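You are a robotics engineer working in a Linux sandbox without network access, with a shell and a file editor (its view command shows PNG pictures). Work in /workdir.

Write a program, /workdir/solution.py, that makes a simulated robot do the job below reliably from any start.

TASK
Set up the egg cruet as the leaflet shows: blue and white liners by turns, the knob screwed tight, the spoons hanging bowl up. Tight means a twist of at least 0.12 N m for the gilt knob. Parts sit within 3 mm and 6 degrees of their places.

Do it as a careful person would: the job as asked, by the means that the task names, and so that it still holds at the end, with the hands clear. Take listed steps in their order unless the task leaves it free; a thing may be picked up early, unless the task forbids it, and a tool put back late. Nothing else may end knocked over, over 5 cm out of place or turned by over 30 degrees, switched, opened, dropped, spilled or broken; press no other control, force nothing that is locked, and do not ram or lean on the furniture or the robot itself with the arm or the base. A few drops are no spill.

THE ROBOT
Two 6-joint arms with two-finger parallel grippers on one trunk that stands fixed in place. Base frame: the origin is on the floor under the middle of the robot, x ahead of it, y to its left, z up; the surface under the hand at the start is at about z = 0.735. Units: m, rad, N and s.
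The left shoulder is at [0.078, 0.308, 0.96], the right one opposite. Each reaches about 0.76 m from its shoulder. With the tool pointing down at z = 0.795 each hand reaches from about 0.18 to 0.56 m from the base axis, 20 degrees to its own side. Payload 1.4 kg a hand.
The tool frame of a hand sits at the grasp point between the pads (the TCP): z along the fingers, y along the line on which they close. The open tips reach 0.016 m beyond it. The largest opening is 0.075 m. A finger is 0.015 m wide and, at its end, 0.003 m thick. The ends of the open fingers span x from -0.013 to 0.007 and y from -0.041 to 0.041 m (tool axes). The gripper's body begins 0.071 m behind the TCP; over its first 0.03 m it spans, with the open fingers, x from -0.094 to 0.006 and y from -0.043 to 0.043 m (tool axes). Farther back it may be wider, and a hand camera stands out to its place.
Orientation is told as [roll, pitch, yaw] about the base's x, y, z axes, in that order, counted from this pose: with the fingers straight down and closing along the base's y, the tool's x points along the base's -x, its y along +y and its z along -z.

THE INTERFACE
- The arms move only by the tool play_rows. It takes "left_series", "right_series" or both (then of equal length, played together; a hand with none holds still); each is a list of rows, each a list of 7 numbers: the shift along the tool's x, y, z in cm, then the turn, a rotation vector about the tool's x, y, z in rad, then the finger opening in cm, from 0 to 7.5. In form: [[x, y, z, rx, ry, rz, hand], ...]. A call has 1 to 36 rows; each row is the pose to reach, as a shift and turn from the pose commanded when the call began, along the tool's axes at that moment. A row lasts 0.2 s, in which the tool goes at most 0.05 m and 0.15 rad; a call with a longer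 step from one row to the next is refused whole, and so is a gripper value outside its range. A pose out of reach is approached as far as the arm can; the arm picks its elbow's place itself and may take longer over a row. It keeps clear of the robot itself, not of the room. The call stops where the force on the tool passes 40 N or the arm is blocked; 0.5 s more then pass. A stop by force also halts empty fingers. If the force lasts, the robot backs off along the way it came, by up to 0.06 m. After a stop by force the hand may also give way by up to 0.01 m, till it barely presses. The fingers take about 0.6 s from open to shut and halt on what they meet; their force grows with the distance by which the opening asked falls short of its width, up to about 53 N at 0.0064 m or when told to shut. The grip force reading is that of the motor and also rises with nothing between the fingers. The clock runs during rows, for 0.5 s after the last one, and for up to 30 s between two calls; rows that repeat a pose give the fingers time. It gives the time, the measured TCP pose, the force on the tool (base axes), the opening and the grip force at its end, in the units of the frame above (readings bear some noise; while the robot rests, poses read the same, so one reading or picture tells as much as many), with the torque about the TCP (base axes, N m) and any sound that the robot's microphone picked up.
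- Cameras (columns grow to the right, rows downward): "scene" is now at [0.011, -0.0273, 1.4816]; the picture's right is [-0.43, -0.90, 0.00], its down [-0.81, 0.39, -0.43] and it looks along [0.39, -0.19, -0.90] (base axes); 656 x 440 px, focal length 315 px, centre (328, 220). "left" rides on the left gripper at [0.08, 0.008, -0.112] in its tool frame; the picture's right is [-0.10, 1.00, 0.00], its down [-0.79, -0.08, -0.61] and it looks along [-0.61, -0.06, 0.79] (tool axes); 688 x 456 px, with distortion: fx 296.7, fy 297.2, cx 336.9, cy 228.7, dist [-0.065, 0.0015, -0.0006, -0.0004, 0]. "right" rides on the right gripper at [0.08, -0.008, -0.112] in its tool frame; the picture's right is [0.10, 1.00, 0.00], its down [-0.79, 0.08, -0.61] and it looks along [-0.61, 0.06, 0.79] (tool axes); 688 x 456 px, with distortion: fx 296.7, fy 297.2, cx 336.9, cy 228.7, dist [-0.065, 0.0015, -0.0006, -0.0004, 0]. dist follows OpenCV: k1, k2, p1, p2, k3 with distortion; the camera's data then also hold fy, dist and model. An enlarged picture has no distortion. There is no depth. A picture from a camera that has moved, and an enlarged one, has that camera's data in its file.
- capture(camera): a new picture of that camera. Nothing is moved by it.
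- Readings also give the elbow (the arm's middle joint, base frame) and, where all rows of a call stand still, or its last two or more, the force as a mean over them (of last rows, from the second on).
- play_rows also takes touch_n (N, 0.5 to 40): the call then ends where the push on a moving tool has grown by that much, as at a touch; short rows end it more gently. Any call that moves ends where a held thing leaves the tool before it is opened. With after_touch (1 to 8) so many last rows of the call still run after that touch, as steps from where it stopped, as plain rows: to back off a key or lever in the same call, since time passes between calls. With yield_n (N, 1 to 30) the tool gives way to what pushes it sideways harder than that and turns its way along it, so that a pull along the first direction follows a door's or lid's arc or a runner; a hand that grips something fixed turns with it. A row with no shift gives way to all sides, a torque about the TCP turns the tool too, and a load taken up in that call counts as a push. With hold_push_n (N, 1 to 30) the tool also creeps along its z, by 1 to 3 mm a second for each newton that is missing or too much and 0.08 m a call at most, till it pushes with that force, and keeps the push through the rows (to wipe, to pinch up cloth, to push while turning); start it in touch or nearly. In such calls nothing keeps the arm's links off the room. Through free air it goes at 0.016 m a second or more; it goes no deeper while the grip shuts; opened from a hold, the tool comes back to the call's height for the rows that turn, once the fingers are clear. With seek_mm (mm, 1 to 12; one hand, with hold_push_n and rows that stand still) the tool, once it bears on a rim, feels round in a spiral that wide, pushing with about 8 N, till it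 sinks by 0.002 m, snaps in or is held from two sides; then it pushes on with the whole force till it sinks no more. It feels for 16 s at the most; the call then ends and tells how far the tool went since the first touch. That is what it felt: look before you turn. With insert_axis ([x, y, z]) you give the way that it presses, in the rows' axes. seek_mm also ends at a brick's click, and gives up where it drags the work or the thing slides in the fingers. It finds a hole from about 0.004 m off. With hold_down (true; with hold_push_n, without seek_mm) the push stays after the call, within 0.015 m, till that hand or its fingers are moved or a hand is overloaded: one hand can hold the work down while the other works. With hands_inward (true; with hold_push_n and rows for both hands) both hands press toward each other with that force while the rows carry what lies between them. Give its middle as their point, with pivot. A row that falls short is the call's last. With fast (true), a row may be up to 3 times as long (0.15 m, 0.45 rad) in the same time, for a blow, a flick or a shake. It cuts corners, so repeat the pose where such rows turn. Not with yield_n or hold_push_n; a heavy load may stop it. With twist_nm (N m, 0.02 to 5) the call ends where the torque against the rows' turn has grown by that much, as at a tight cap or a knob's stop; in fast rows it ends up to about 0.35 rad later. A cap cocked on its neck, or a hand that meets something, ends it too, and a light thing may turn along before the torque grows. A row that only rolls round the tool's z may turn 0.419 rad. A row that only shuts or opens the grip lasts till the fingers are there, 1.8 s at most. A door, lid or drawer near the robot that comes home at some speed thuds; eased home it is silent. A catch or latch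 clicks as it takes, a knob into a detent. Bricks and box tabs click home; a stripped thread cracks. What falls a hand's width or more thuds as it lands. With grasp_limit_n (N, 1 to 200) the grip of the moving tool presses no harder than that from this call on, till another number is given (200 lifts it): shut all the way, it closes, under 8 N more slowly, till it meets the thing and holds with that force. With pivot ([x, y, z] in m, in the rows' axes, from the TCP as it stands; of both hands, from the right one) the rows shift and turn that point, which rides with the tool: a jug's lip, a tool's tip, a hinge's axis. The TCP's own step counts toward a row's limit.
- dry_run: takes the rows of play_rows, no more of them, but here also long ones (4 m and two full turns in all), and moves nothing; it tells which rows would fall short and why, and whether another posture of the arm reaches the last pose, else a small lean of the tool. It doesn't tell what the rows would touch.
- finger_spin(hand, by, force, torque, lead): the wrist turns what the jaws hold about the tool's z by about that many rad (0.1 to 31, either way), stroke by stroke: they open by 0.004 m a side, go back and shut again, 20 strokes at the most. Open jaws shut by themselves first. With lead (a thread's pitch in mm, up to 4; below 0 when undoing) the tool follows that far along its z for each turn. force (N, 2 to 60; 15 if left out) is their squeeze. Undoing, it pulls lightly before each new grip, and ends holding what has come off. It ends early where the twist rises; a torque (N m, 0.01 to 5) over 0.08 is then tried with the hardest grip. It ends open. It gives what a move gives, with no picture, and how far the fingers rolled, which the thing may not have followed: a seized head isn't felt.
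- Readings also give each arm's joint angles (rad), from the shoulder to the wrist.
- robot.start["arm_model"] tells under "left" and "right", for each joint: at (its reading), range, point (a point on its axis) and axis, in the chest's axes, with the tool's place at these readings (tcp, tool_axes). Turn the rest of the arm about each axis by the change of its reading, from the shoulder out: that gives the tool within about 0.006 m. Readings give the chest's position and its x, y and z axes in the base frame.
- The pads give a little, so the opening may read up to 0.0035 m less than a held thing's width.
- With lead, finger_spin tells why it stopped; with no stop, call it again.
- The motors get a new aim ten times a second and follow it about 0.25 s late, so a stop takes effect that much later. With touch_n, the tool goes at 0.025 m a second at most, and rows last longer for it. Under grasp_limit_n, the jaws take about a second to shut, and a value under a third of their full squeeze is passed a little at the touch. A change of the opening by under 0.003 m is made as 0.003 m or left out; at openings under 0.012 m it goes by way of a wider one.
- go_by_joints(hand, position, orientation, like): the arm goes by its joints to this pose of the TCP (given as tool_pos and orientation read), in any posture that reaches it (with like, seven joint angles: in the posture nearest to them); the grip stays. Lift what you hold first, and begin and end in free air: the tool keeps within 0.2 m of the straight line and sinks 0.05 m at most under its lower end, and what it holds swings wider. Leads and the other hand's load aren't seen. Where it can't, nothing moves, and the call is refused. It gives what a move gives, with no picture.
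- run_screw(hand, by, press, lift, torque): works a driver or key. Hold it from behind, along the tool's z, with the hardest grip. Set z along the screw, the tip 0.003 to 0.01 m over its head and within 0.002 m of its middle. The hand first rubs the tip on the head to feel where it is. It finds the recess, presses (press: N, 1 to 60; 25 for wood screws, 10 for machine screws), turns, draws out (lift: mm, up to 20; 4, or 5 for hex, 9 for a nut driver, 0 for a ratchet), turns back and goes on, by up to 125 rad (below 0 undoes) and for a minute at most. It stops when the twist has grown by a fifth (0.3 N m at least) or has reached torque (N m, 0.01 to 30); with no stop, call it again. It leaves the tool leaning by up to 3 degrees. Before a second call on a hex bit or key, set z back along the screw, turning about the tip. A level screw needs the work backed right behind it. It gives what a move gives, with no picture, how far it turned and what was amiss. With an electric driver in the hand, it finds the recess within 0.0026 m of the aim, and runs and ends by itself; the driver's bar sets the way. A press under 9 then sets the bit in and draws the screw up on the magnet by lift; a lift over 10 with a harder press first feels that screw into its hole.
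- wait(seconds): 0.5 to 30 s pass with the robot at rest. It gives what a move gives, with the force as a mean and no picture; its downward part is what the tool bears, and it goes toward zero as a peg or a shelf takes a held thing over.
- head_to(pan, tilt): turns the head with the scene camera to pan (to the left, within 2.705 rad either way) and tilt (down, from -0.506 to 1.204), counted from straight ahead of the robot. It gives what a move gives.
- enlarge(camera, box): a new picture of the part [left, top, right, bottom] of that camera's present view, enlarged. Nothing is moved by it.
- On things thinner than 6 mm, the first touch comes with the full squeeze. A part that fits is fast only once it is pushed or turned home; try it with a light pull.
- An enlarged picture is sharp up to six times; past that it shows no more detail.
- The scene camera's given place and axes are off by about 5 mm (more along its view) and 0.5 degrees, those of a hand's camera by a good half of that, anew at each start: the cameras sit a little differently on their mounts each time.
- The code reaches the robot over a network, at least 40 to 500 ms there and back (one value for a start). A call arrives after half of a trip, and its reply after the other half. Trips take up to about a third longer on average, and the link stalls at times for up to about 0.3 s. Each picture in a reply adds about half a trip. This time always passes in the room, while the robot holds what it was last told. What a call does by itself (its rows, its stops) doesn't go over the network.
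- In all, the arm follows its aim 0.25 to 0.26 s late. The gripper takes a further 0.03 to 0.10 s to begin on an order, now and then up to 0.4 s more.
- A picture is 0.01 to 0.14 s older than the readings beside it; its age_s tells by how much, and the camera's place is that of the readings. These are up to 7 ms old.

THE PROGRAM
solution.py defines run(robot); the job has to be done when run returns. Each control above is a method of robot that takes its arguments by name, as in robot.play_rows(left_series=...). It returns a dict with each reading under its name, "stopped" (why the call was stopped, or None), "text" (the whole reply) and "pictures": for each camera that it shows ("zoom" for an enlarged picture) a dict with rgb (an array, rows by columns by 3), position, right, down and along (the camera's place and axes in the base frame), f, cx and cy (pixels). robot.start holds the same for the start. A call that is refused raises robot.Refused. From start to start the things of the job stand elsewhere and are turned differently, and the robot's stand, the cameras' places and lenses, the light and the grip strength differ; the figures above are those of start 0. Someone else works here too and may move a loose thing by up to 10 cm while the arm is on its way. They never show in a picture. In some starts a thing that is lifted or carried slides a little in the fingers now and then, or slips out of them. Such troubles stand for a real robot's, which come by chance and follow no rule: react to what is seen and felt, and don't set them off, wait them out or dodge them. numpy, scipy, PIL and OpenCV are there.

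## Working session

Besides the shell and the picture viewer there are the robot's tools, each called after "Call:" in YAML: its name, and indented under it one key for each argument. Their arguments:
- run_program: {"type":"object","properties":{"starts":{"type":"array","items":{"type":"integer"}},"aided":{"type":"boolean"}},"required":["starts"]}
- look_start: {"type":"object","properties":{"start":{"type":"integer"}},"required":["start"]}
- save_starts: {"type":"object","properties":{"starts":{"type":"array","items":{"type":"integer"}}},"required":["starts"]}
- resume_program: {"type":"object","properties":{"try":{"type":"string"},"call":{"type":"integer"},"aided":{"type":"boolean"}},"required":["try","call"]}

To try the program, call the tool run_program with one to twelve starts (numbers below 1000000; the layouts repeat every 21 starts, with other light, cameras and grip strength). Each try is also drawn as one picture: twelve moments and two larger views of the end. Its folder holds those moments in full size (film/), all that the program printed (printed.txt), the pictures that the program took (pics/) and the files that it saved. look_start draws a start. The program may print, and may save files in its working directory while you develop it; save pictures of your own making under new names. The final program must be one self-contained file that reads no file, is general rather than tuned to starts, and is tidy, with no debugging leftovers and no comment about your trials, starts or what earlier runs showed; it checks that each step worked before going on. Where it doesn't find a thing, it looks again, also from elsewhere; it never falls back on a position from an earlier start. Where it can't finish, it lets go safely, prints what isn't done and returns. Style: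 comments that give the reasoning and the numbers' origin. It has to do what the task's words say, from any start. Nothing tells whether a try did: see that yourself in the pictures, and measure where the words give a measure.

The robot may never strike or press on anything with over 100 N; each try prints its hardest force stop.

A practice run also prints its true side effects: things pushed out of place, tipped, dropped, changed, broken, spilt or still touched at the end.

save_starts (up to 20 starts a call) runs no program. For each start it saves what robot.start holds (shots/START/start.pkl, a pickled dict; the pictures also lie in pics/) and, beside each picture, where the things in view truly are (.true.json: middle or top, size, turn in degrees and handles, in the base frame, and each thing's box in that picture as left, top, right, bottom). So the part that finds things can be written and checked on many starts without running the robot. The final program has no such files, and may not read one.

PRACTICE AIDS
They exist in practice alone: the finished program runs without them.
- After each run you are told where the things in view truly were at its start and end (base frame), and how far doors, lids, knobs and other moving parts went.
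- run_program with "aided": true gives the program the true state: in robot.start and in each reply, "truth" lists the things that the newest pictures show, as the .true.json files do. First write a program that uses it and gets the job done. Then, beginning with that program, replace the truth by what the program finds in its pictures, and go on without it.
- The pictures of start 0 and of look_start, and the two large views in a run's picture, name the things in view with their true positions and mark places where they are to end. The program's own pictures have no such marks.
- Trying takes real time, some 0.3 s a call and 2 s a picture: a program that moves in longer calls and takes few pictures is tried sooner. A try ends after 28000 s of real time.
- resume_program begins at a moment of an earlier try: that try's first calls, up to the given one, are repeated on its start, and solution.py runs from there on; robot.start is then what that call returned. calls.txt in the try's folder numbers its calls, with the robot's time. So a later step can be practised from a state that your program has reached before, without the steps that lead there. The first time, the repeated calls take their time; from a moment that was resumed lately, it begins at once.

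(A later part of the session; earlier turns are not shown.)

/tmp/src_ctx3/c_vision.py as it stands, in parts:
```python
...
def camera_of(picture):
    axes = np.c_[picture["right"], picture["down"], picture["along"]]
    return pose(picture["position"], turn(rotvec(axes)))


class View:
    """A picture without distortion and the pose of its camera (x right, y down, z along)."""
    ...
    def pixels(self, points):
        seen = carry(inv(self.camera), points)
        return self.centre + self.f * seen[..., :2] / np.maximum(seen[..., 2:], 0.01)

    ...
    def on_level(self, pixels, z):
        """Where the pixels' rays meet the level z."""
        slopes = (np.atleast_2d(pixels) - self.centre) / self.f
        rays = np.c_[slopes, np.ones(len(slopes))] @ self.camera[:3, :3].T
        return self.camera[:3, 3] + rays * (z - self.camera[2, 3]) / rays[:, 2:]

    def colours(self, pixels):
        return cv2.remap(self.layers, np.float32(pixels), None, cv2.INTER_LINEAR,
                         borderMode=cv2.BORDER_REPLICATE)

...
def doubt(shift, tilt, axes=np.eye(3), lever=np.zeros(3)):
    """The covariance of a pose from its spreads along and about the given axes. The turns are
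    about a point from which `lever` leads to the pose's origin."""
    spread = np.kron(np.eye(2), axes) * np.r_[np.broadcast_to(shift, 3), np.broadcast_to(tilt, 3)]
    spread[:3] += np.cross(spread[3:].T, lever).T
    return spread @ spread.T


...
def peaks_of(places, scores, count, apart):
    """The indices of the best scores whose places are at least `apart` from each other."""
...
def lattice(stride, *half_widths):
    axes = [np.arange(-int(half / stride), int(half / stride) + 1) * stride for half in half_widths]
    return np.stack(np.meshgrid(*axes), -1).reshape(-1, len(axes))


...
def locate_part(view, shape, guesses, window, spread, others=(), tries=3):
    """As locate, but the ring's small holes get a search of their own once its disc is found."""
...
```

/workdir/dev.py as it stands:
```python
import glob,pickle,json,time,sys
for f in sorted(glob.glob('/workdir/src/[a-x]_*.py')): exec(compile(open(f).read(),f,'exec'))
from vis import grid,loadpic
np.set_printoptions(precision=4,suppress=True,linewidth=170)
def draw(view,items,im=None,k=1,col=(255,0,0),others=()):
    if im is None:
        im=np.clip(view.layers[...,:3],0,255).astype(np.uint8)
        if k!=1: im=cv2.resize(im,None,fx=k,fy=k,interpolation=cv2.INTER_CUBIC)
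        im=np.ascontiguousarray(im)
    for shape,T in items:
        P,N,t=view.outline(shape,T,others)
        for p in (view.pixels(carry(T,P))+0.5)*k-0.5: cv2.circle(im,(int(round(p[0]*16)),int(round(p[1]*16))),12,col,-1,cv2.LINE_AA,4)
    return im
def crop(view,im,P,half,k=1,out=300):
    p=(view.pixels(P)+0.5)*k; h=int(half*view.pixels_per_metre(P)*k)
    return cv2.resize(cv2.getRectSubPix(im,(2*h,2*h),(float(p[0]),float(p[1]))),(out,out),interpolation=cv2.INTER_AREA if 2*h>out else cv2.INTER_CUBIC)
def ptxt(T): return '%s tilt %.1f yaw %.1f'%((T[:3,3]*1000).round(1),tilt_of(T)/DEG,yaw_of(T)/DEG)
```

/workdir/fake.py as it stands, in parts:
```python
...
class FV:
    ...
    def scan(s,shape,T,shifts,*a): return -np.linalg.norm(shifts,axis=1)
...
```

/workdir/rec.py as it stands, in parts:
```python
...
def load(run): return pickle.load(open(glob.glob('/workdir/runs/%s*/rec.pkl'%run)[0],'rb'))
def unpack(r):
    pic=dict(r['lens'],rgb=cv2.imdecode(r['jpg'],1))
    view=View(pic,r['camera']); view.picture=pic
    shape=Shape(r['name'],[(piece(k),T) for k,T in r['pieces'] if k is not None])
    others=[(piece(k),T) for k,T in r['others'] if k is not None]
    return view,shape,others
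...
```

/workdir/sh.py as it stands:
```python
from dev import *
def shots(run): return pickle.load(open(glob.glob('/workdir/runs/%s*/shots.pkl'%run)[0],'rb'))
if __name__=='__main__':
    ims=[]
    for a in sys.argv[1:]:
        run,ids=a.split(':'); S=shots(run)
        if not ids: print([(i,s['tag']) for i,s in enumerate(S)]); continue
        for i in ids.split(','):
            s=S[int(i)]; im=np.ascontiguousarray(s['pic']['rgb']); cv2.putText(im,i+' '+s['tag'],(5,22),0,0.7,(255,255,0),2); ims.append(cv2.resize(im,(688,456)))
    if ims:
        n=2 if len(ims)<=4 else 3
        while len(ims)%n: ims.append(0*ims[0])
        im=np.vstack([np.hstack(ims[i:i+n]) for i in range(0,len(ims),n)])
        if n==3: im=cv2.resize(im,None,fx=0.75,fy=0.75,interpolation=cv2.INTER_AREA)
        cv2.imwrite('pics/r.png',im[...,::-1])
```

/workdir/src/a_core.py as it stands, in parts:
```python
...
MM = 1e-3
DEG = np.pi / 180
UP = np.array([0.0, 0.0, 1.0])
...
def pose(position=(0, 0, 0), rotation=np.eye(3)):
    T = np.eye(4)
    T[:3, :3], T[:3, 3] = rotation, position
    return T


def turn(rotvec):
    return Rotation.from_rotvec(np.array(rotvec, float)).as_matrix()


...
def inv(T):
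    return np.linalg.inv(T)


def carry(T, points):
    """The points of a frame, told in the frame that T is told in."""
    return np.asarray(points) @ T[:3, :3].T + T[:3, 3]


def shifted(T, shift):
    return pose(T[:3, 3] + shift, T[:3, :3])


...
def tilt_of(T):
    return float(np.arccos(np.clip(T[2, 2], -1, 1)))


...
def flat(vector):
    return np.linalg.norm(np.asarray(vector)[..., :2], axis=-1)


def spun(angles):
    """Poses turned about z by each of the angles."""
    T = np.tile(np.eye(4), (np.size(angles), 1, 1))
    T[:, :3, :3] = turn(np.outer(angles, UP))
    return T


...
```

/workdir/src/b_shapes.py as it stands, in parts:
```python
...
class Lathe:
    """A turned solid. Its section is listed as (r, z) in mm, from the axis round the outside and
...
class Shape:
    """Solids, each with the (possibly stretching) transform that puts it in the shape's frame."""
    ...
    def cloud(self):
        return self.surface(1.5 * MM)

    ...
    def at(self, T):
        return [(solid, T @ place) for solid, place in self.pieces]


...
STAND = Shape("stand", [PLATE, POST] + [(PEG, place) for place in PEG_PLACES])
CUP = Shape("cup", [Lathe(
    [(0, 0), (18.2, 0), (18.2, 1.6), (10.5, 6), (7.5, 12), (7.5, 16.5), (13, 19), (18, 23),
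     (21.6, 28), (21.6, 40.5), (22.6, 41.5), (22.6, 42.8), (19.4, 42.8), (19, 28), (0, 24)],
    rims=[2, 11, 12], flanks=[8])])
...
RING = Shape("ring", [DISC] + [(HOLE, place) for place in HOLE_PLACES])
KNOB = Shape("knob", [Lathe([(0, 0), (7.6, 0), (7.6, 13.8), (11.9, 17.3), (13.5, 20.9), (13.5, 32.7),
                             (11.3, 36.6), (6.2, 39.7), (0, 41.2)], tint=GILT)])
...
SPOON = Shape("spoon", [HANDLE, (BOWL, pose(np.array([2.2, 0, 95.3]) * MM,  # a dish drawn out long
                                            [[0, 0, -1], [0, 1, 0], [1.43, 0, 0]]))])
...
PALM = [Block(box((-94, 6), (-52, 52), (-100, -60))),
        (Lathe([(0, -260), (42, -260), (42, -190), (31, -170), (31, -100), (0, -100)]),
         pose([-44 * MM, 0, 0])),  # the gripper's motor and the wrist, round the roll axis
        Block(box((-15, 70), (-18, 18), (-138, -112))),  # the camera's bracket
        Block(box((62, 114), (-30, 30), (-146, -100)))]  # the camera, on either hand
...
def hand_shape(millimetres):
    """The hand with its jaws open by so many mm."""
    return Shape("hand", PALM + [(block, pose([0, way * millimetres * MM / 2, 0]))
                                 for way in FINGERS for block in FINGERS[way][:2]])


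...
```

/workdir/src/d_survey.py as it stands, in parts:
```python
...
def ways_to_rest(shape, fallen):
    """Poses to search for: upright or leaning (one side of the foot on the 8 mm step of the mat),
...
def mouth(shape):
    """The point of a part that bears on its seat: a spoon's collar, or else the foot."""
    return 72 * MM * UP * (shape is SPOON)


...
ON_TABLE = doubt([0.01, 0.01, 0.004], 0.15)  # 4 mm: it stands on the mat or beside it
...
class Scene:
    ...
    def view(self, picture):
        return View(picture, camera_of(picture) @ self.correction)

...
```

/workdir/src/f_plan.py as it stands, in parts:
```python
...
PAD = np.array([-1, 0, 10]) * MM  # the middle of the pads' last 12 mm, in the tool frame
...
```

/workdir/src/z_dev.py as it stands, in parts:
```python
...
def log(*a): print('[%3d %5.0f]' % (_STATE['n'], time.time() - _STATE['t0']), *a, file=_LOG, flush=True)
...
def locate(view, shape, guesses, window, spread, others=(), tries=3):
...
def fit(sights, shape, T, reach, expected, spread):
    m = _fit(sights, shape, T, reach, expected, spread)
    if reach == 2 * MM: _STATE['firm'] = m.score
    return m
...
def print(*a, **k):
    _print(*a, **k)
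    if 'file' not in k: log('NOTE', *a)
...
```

View /workdir/pics/r.png

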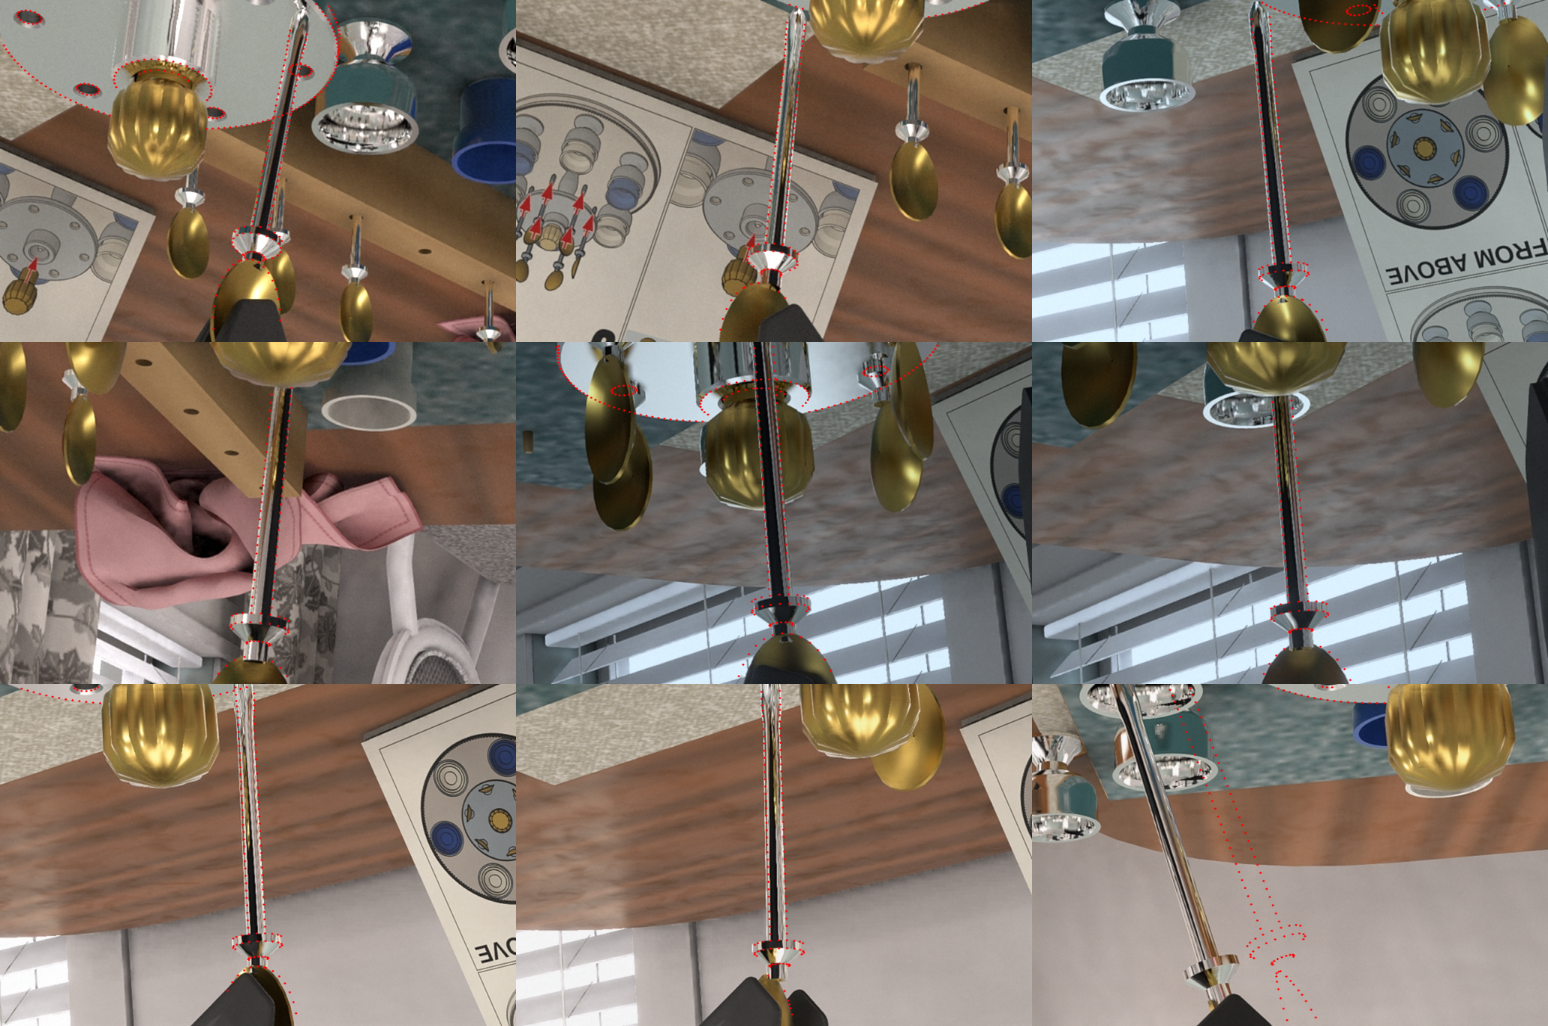

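```bash
cd /workdir && cat > t9.py <<'E'
from sh import *
import time,os
def cases():
  out=[]
  for run in ('022_start12','022_start14'):
    S=shots(run)
    for b in range(0,len(S),5):
        s=S[b:b+5]; V=[View(x['pic'],x['camera']) for x in s]
        for v,x in zip(V,s): v.picture=x['pic']
        T=s[0]['T']; stand=s[0]['stand']; tool=s[0]['tool']
        ring=stand@spun(s[0]['play'])[0]@pose(85*MM*UP); knob=stand@pose(91*MM*UP)
        fing=hand_shape(round(s[0]['width']/MM)).at(tool)[len(PALM):]; fing2=hand_shape(75).at(s[3]['tool'])[len(PALM):]
        whole=Shape('w',STAND.pieces+[(a,inv(stand)@P) for a,P in RING.at(ring)+KNOB.at(knob)])
        def dr(v,v2,oth):
            m=locate(v,whole,stand@spun(np.arange(-1,2)*0.03),(0.008,0.008,0.005),doubt(0.004,0.032),oth+SPOON.at(T)); d=m.pose@inv(stand)
            r=locate_part(v2,RING,[d@ring],[2*MM]*3,doubt(1*MM,[0.01,0.01,0.1]),oth+SPOON.at(T)+KNOB.at(d@knob)); return r,m
        ra,ma=dr(V[0],V[2],fing); rh,mh=dr(V[3],V[3],fing2+fing)
        M=ra.pose@inv(rh.pose)
        for v in V[3:]: v.camera=M@v.camera
        f2=[(a,M@P) for a,P in fing2]; hid=KNOB.at(ra.pose@inv(ring)@knob)
        out.append((run,b,V,T,tool,ra.pose,fing+hid,fing+hid+f2))
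  return out
def strip(view,T,half=9*MM):
    side=np.cross(T[:3,2],T[:3,3]-view.camera[:3,3]); side/=np.linalg.norm(side)
    zs=np.arange(-4,100,0.25)*MM; us=np.arange(-half,half,0.1*MM)
    im=np.clip(view.colours(view.pixels(T[:3,3]+zs[:,None,None]*T[:3,2]+us[:,None]*side))[...,:3],0,255).astype(np.uint8)[::-1].copy()
    c=len(us)//2
    for d in (-21.5,21.5): im[::8,int(round(c+d))]=(255,0,0); im[1::8,int(round(c+d))]=(255,0,0)
    for z in (0,72,74): im[int(len(zs)-1-(z+4)*4),::4]=(0,255,0)
    return im
def cross_check(sight,eye,shape,T,reach,lean,count):
    pivot=pose(carry(T,mouth(shape))); ray=pivot[:3,3]-eye; ray/=np.linalg.norm(ray); normal=np.cross(ray,T[:3,2]); normal/=np.linalg.norm(normal)
    grid=lattice(0.4*MM,reach,1.3*MM); shifts=grid@[ray,T[:3,2]]
    guesses=[pivot@pose(rotation=turn(a*normal))@inv(pivot)@T for a in np.arange(-lean,lean,0.7*DEG)]
    scores=np.array([sight[0].scan(shape,G,shifts,0.4*MM,sight[1]) for G in guesses])
    best=scores.max(0); return [(shifted(guesses[scores[:,k].argmax()],shifts[k]),best[k]) for k in peaks_of(shifts,best,count,1.2*MM)]
if __name__=='__main__':
  rows=[[],[],[]]
  for run,b,V,T,tool,ring,o1,o2 in cases():
    axes=tool[:3,:3]; lever=T[:3,3]-carry(tool,PAD); loose=doubt([4*MM,2*MM,4*MM],[0.05,0.1,0.1],axes,lever)
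    res=[]
    for k in (4,3):
        t0=time.time()
        C=cross_check((V[k],o2),V[0].camera[:3,3],SPOON,T,14*MM,22*DEG,4)
        F=[fit([(V[0],o1),(V[k],o2)],SPOON,G,0.8*MM,G,loose) for G,_ in C]; j=max(F,key=lambda m:m.score); res.append(j)
        print(run,b,k,'scan',[round(float(c),2) for _,c in C],'fit',[round(m.score,2) for m in F],'tip',((j.pose-T)[:3,3]*1000).round(1),'col',((carry(j.pose,mouth(SPOON))-carry(T,mouth(SPOON)))*1000).round(1),'%.1fs'%(time.time()-t0))
    for r,(k,j) in zip(rows,((0,res[1]),(3,res[1]),(4,res[0]))): r.append(strip(V[k],j.pose))
  cv2.imwrite('pics/r.png',np.vstack([np.hstack(r) for r in rows])[...,::-1])
E
python t9.py
```

```text
022_start12 0 4 scan [0.44, 0.3, 0.27, 0.24] fit [0.66, 0.53, 0.63, 0.53] tip [-0.   9.8  0.5] col [-0.3  0.7  0. ] 0.6s
022_start12 0 3 scan [0.43, 0.35, 0.33, 0.31] fit [0.68, 0.56, 0.54, 0.59] tip [-0.1  9.8  0.5] col [-0.2  0.7  0. ] 0.5s
022_start12 5 4 scan [0.46, 0.34, 0.32, 0.31] fit [0.77, 0.72, 0.66, 0.56] tip [-0.5  2.6  1.8] col [-0.7  2.4  1.8] 0.5s
022_start12 5 3 scan [0.47, 0.45, 0.4, 0.39] fit [0.68, 0.47, 0.66, 0.67] tip [-0.6  2.4  1.8] col [-0.7  2.2  1.8] 0.5s
022_start12 10 4 scan [0.41, 0.37, 0.31, 0.3] fit [0.67, 0.67, 0.56, 0.54] tip [-0.9 -4.2  3.1] col [-0.4 -4.1  3.1] 0.5s
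022_start12 10 3 scan [0.4, 0.38, 0.38, 0.36] fit [0.68, 0.61, 0.71, 0.6] tip [-0.8 -3.5  2.9] col [-0.3 -3.2  2.9] 0.5s
022_start12 15 4 scan [0.48, 0.33, 0.33, 0.31] fit [0.74, 0.75, 0.62, 0.66] tip [-2.7  0.9  2.8] col [-1.9  1.   2.8] 0.6s
022_start12 15 3 scan [0.46, 0.41, 0.39, 0.35] fit [0.77, 0.75, 0.75, 0.57] tip [-2.7  0.9  2.5] col [-1.8  0.9  2.5] 0.4s
022_start12 20 4 scan [0.45, 0.35, 0.29, 0.28] fit [0.65, 0.61, 0.57, 0.51] tip [1.9 0.3 0.6] col [ 0.6 -0.   0.6] 0.6s
022_start12 20 3 scan [0.42, 0.33, 0.31, 0.31] fit [0.66, 0.62, 0.59, 0.65] tip [2.  0.2 0.7] col [0.8 0.4 0.7] 0.5s
022_start12 25 4 scan [0.42, 0.26, 0.25, 0.23] fit [0.68, 0.63, 0.49, 0.58] tip [-0.1 -0.5  0.6] col [-0.1 -0.6  0.6] 0.5s
022_start12 25 3 scan [0.43, 0.39, 0.37, 0.34] fit [0.61, 0.57, 0.59, 0.59] tip [-1.3 -1.6  0.6] col [-0.2 -0.6  0.6] 0.4s
022_start14 0 4 scan [0.42, 0.35, 0.31, 0.31] fit [0.63, 0.49, 0.41, 0.59] tip [-0.5  1.2  0.2] col [ 0.6 -1.7  0.1] 0.5s
022_start14 0 3 scan [0.41, 0.37, 0.37, 0.35] fit [0.54, 0.52, 0.56, 0.55] tip [-0.5  1.6  0.3] col [ 0.5 -1.8  0.1] 0.5s
022_start14 5 4 scan [0.43, 0.37, 0.3, 0.3] fit [0.6, 0.58, 0.49, 0.55] tip [-0.   3.6  0.5] col [ 0.4 -1.9  0.3] 0.5s
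022_start14 5 3 scan [0.44, 0.41, 0.38, 0.37] fit [0.61, 0.56, 0.6, 0.61] tip [-0.2  4.2  0.5] col [ 0.6 -1.4  0.2] 0.5s
022_start14 10 4 scan [0.2, 0.19, 0.18, 0.16] fit [0.39, 0.34, 0.41, 0.36] tip [-39.4  -2.3   7.2] col [-11.8  -0.1   1.6] 0.5s
022_start14 10 3 scan [0.21, 0.19, 0.19, 0.17] fit [0.38, 0.41, 0.4, 0.4] tip [-37.9  -2.2   6.6] col [-12.2  -0.    1.8] 0.5s
```

View /workdir/pics/r.png

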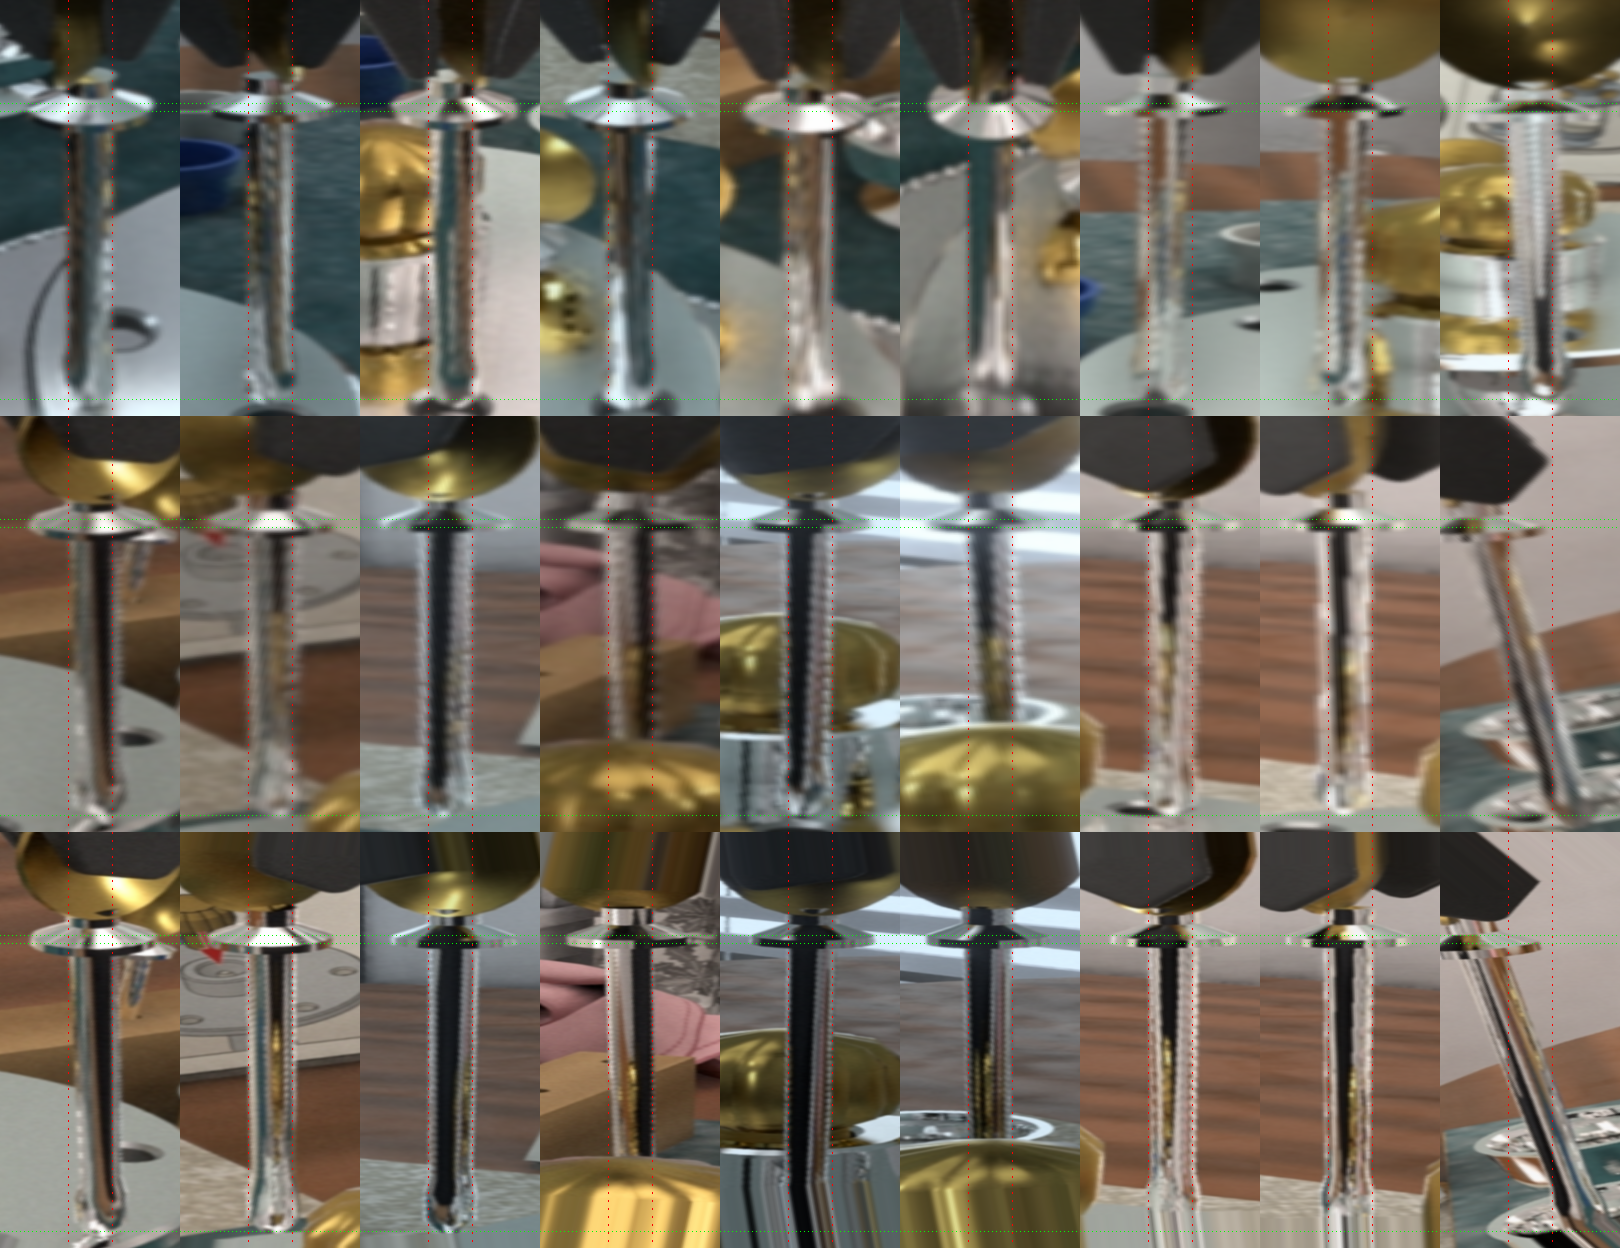

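```bash
cd /workdir && ls runs | tr '\n' ' '; echo; head -30 t3.py; echo ----; head -40 t4.py; echo ---; ls runs/008_start4 runs/008_start4/pics | head -40; python -c "
from dev import *
print(SPOON.middle,KNOB.middle,CUP.middle)"
```

```text
002_start1 003_start4 004_start4 005_start4 006_start4 007_start4 008_start0 008_start1 008_start11 008_start12 008_start14 008_start16 008_start17 008_start19 008_start2 008_start3 008_start5 008_start7 009_start0 009_start13 009_start16 009_start8 010_start4 011_start4 012_start4 013_start4 014_start4 015_start3 015_start4 016_start3 016_start4 017_start4 018_start4 019_start12 019_start14 019_start3 019_start4 020_start3 020_start4 021_start3 021_start4 022_start12 022_start14 022_start3 022_start4 
from dims import *
import rec
def ring(x):
    hole=Lathe([(0,4),(x[5],4),(x[5],x[1]),(0,x[1])],rims=[2])
    return Shape('r',[Lathe([(0,0),(50,x[6]),(50,4),(x[0],x[1]),(x[2],x[1]),(x[2],x[3]),(x[7],x[3]),(x[7],10),(0,10)],rims=[1,3,5,6],flanks=[4])]+[(hole,pose(polar(x[4]*MM,k*60*DEG))) for k in range(6)])
x=[49.6,5,14,19,40,3.8,0,8.5]; sh=ring(x); o=[]
for run in ('017_start4','016_start4','016_start3'):
    for r in rec.load(run):
        if r['hand'] and r['name']=='ring':
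            v,_,ot=rec.unpack(r); T=r['pose']; sp=doubt(0.005,0.06)
            m=locate(v,sh,[T],(0.008,)*3,sp,ot); m=locate(v,sh,m.pose@spun(np.arange(-30,30,3)*DEG),(0.003,)*3,sp,ot)
            print('%.2f>%.2f'%(r['score'],m.score),end=' '); o.append(dict(views=[(v,ot)],T=m.pose,exp=m.pose,spread=sp))
print()
x=refine(o,ring,x,[1,1,1,1,0.02,1,1,1]); sh=ring(x); ims=[]
for q in (o[0],o[1],o[6]):
    v=q['views'][0][0]; im=draw(v,[(sh,q['T'])],k=2,others=q['views'][0][1]); ims+=[crop(v,im,carry(q['T'],[0,0,0.008]),0.06,2,450)]
def knob(x): return Shape('k',[Lathe([(0,0),(x[0],0),(x[0],x[1]),(x[2],x[3]),(x[4],x[5]),(x[4],x[6]),(x[7],x[8]),(x[9],x[10]),(0,x[11])],tint=GILT)])
o=[]
for r in rec.load('017_start4'):
    if r['name']=='knob' and r['score']>0.45:
        v,_,ot=rec.unpack(r); o.append(dict(views=[(v,ot)],T=r['pose'],exp=r['pose'],spread=doubt(0.003,0.04)))
for s in (0,13,16,8):
    L=pickle.load(open(f'runs/009_start{s}/log.pkl','rb')); pic=L[2]['pic']; v=View(pic,camera_of(pic)); c=v.on_level(v.size/2,0.755)[0]; c[2]=0.74
    m=locate(v,KNOB,[shifted(T,c) for T in ways_to_rest(KNOB,False)],(0.03,0.03,0),ON_TABLE); print(s,'%.2f'%m.score,ptxt(m.pose))
    if m.score>0.5: o.append(dict(views=[(v,[])],T=m.pose,exp=m.pose,spread=doubt(0.003,0.04)))
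x=refine(o,knob,[7.5,13.7,11.5,17,13.5,21,32,11.5,36.5,6.5,40,41.2],[.3,1,1,1,0.05,1,1,1,1,1,1,.5]); sh=knob(x)
for q in (o[1],o[3],o[-1]):
    v=q['views'][0][0]; im=draw(v,[(sh,q['T'])],k=3,others=q['views'][0][1]); ims+=[crop(v,im,carry(q['T'],[0,0,0.02]),0.028,3,450)]
grid(ims,3,'pics/r.png')
----
from feas import *
np.set_printoptions(precision=1)
for s in map(int,sys.argv[1:]):
    sc,arms=layout(s); P=Planner(sc,arms); seat_all(sc,STEPS[:4])
    things=sc.loose(SPOON)
    starts=[grip_costs(arms,SPOON,P.place_of(t),P.terrain(t)) for t in things]
    goals=[Place(sc.stand.pose@q.place,q.entry,q) for q in STEPS[4]]
    e0=[grip_costs(arms,SPOON,g,P.terrain()) for g in goals]
    full=[Thing(SPOON,g.pose) for g in goals]; sc.things+=full
    e1=[grip_costs(arms,SPOON,g,P.terrain(f)) for g,f in zip(goals,full)]
    print(s,sc.stand.pose[:2,3]); print(np.c_[move_costs(SPOON,starts,e0),np.zeros(6),move_costs(SPOON,starts,e1)])
---
[-0.0004  0.      0.0689] [-0.     -0.      0.0219] [0.0001 0.     0.0241]ls: cannot access 'runs/008_start4': No such file or directory
ls: cannot access 'runs/008_start4/pics': No such file or directory
```

```bash
cd /workdir && cat > t10.py <<'E'
from dev import *
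import rec
KN=KNOB.pieces[0][0]
def model(r):
    return Shape('knob',[KN]+([Lathe([(0,-0.1),(r,-0.1),(r,0.5),(0,0.5)],rims=[1])] if r else []))
V=[]
for s in (0,13,16,8):
    L=pickle.load(open(f'runs/009_start{s}/log.pkl','rb')); pic=L[2]['pic']; v=View(pic,camera_of(pic)); v.picture=pic; c=v.on_level(v.size/2,0.755)[0]; c[2]=0.742; V.append((v,c,[],0.03))
for run in ('022_start3','022_start4','022_start12','022_start14','019_start3','019_start4'):
    seen=[]
    for r in rec.load(run):
        if r['name']=='knob' and r['pose'][2,3]<0.78 and r['pose'][1,3]<-0.3 and r['tag']!='seat' and not any(h==r['hand'] and flat(p-r['pose'][:3,3])<0.03 for h,p in seen):
            v,_,ot=rec.unpack(r); c=carry(r['pose'],KNOB.middle); c[2]=0.743; V.append((v,c,ot,0.012)); seen.append((r['hand'],r['pose'][:3,3]))
ims=[]
for v,c,ot,w in V:
    txt=''
    for r in (0,3.4):
        sh=model(r); W=[shifted(T,c) for T in ways_to_rest(KNOB,False)]
        up=locate(v,sh,W[:1],(w,w,0),ON_TABLE,ot,2); ly=locate(v,sh,W[1:],(w,w,0),ON_TABLE,ot,4)
        txt+=' | up %.2f lying %.2f t%.0f'%(up.score,ly.score,tilt_of(ly.pose)/DEG)
    m=max(up,ly,key=lambda m:m.score)
    g=v.colours(v.pixels(carry(m.pose,KNOB.cloud[::7]))[None])[0][:,3]
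    print(len(ims),txt,np.percentile(g,[35,50,65,80]).round(2))
    ims.append(crop(v,draw(v,[(sh,m.pose)],k=2,others=ot),carry(m.pose,KNOB.middle),0.03,2,260))
grid(ims,6,'pics/r.png')
E
python t10.py
```

```text
0  | up 0.07 lying 0.08 t90 | up 0.07 lying 0.20 t88 [-0.01 -0.   -0.    0.  ]
1  | up 0.05 lying 0.12 t89 | up 0.05 lying 0.18 t87 [-0.04 -0.03 -0.02 -0.01]
2  | up 0.07 lying 0.07 t89 | up 0.07 lying 0.20 t87 [-0.02 -0.01 -0.    0.  ]
3  | up 0.11 lying 0.13 t90 | up 0.11 lying 0.19 t87 [-0.02 -0.01 -0.01 -0.  ]
4  | up 0.58 lying 0.52 t92 | up 0.58 lying 0.53 t94 [0.11 0.13 0.13 0.14]
5  | up 0.25 lying 0.46 t92 | up 0.25 lying 0.46 t92 [0.11 0.13 0.14 0.14]
6  | up 0.67 lying 0.56 t84 | up 0.67 lying 0.51 t85 [0.03 0.06 0.11 0.12]
7  | up 0.38 lying 0.41 t91 | up 0.38 lying 0.41 t91 [0.09 0.12 0.13 0.14]
8  | up 0.33 lying 0.30 t87 | up 0.33 lying 0.30 t87 [0.09 0.12 0.13 0.13]
9  | up 0.33 lying 0.73 t87 | up 0.33 lying 0.71 t90 [0.08 0.11 0.13 0.14]
10  | up 0.30 lying 0.52 t79 | up 0.30 lying 0.52 t79 [0.12 0.13 0.13 0.14]
11  | up 0.71 lying 0.72 t88 | up 0.71 lying 0.73 t89 [0.1  0.12 0.13 0.14]
12  | up 0.28 lying 0.44 t92 | up 0.28 lying 0.44 t92 [0.07 0.11 0.13 0.14]
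13  | up 0.13 lying 0.19 t92 | up 0.13 lying 0.15 t92 [-0.01  0.08  0.12  0.13]
14  | up 0.38 lying 0.76 t88 | up 0.38 lying 0.73 t92 [0.09 0.13 0.14 0.14]
15  | up 0.55 lying 0.53 t93 | up 0.55 lying 0.57 t93 [0.11 0.12 0.13 0.14]
16  | up 0.24 lying 0.57 t84 | up 0.24 lying 0.57 t84 [0.11 0.13 0.14 0.14]
17  | up 0.66 lying 0.57 t84 | up 0.66 lying 0.46 t85 [0.03 0.06 0.1  0.12]
18  | up 0.66 lying 0.53 t84 | up 0.66 lying 0.46 t90 [0.03 0.06 0.1  0.12]
19  | up 0.45 lying 0.24 t90 | up 0.45 lying 0.20 t93 [0.02 0.05 0.12 0.13]
```

View /workdir/pics/r.png

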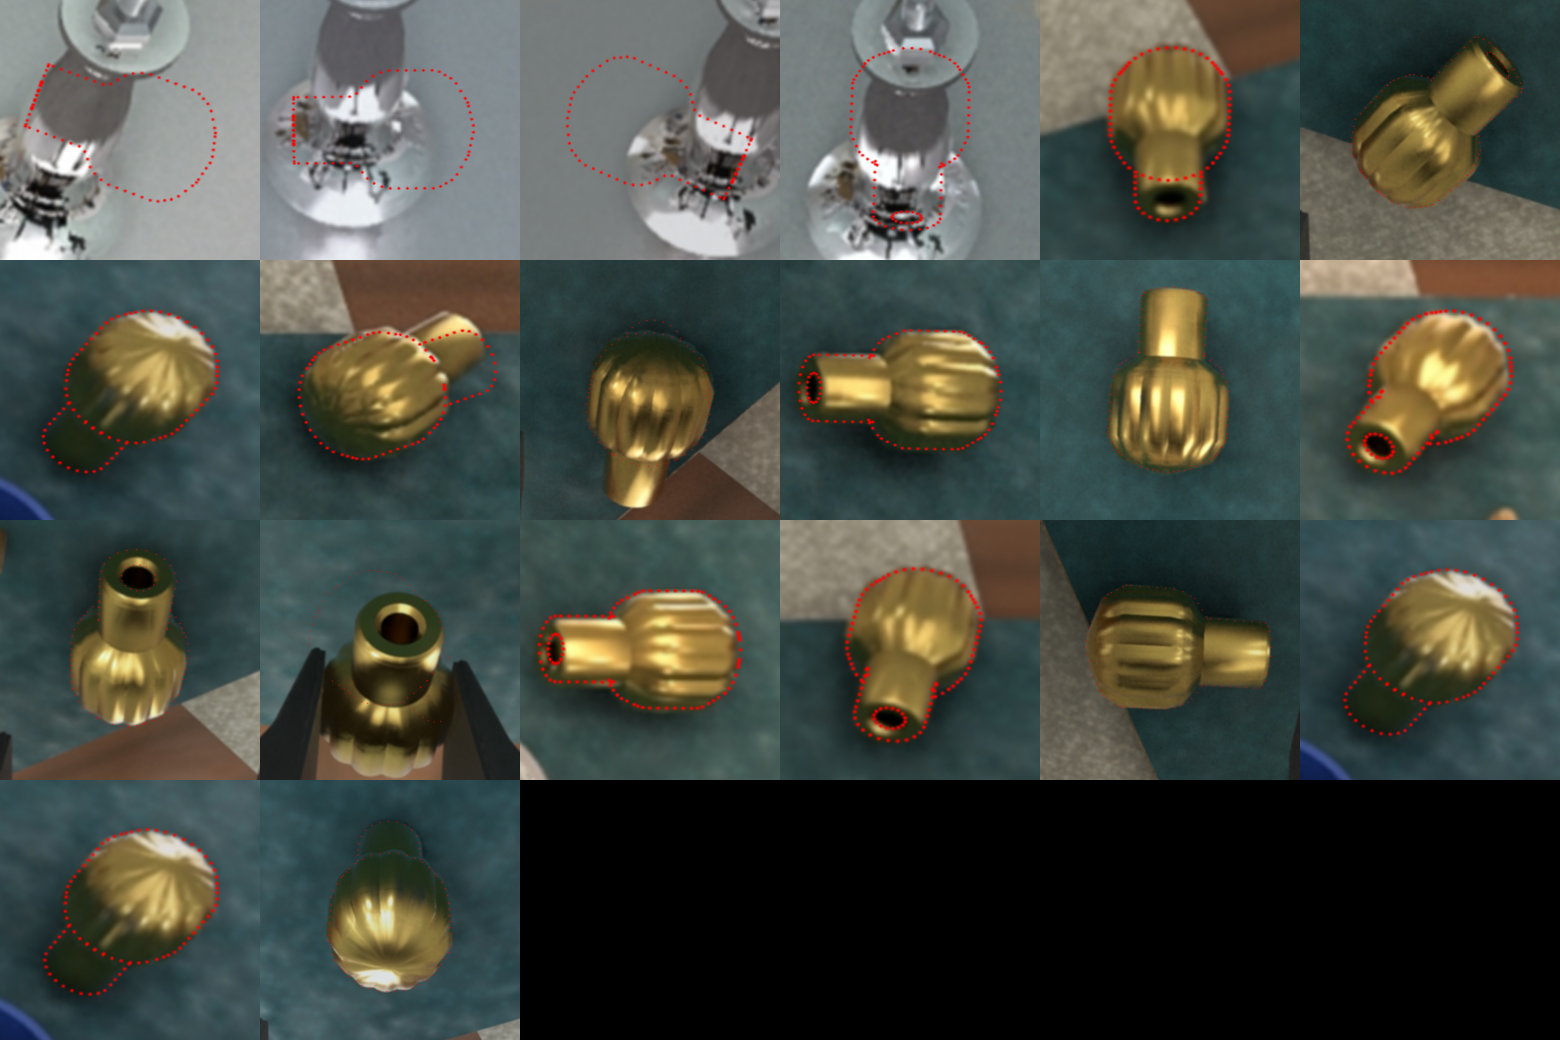

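```bash
cd /workdir && cat > t11.py <<'E'
from dev import *
import rec
ims=[]
def g0(r,g,b): return (np.minimum(r, g) - b - 0.3 * np.abs(r - g)) / (r + g + b + 45)
def g1(r,g,b): return 0.55*(g-b-0.7*np.maximum(r-g,0))/(g+b+20)
def g2(r,g,b): return 0.55*(g-b-1.0*np.maximum(r-g,0))/(g+b+20)
items=[]
for run,ids in (('022_start3',(34,60)),('022_start4',(37,67)),('022_start12',(111,113))):
    R=rec.load(run); items+=[R[i] for i in ids]
R=rec.load('022_start12'); items+=[r for r in R if r['name']=='knob' and r['hand']][0:1]+[r for r in R if r['name']=='knob' and r['hand']][4:5]
for r in items:
    v,_,_=rec.unpack(r); rgb=v.layers[...,:3]; ims.append(cv2.resize(np.uint8(rgb),(390,260)))
    for f in (g0,g1,g2): ims.append(cv2.resize(np.uint8(np.clip(f(*cv2.split(rgb))*1100+70,0,255))[...,None].repeat(3,2),(390,260)))
grid(ims[:16],4,'pics/r1.png'); grid(ims[16:],4,'pics/r2.png')
E
python t11.py
```

```text
(no output)
```

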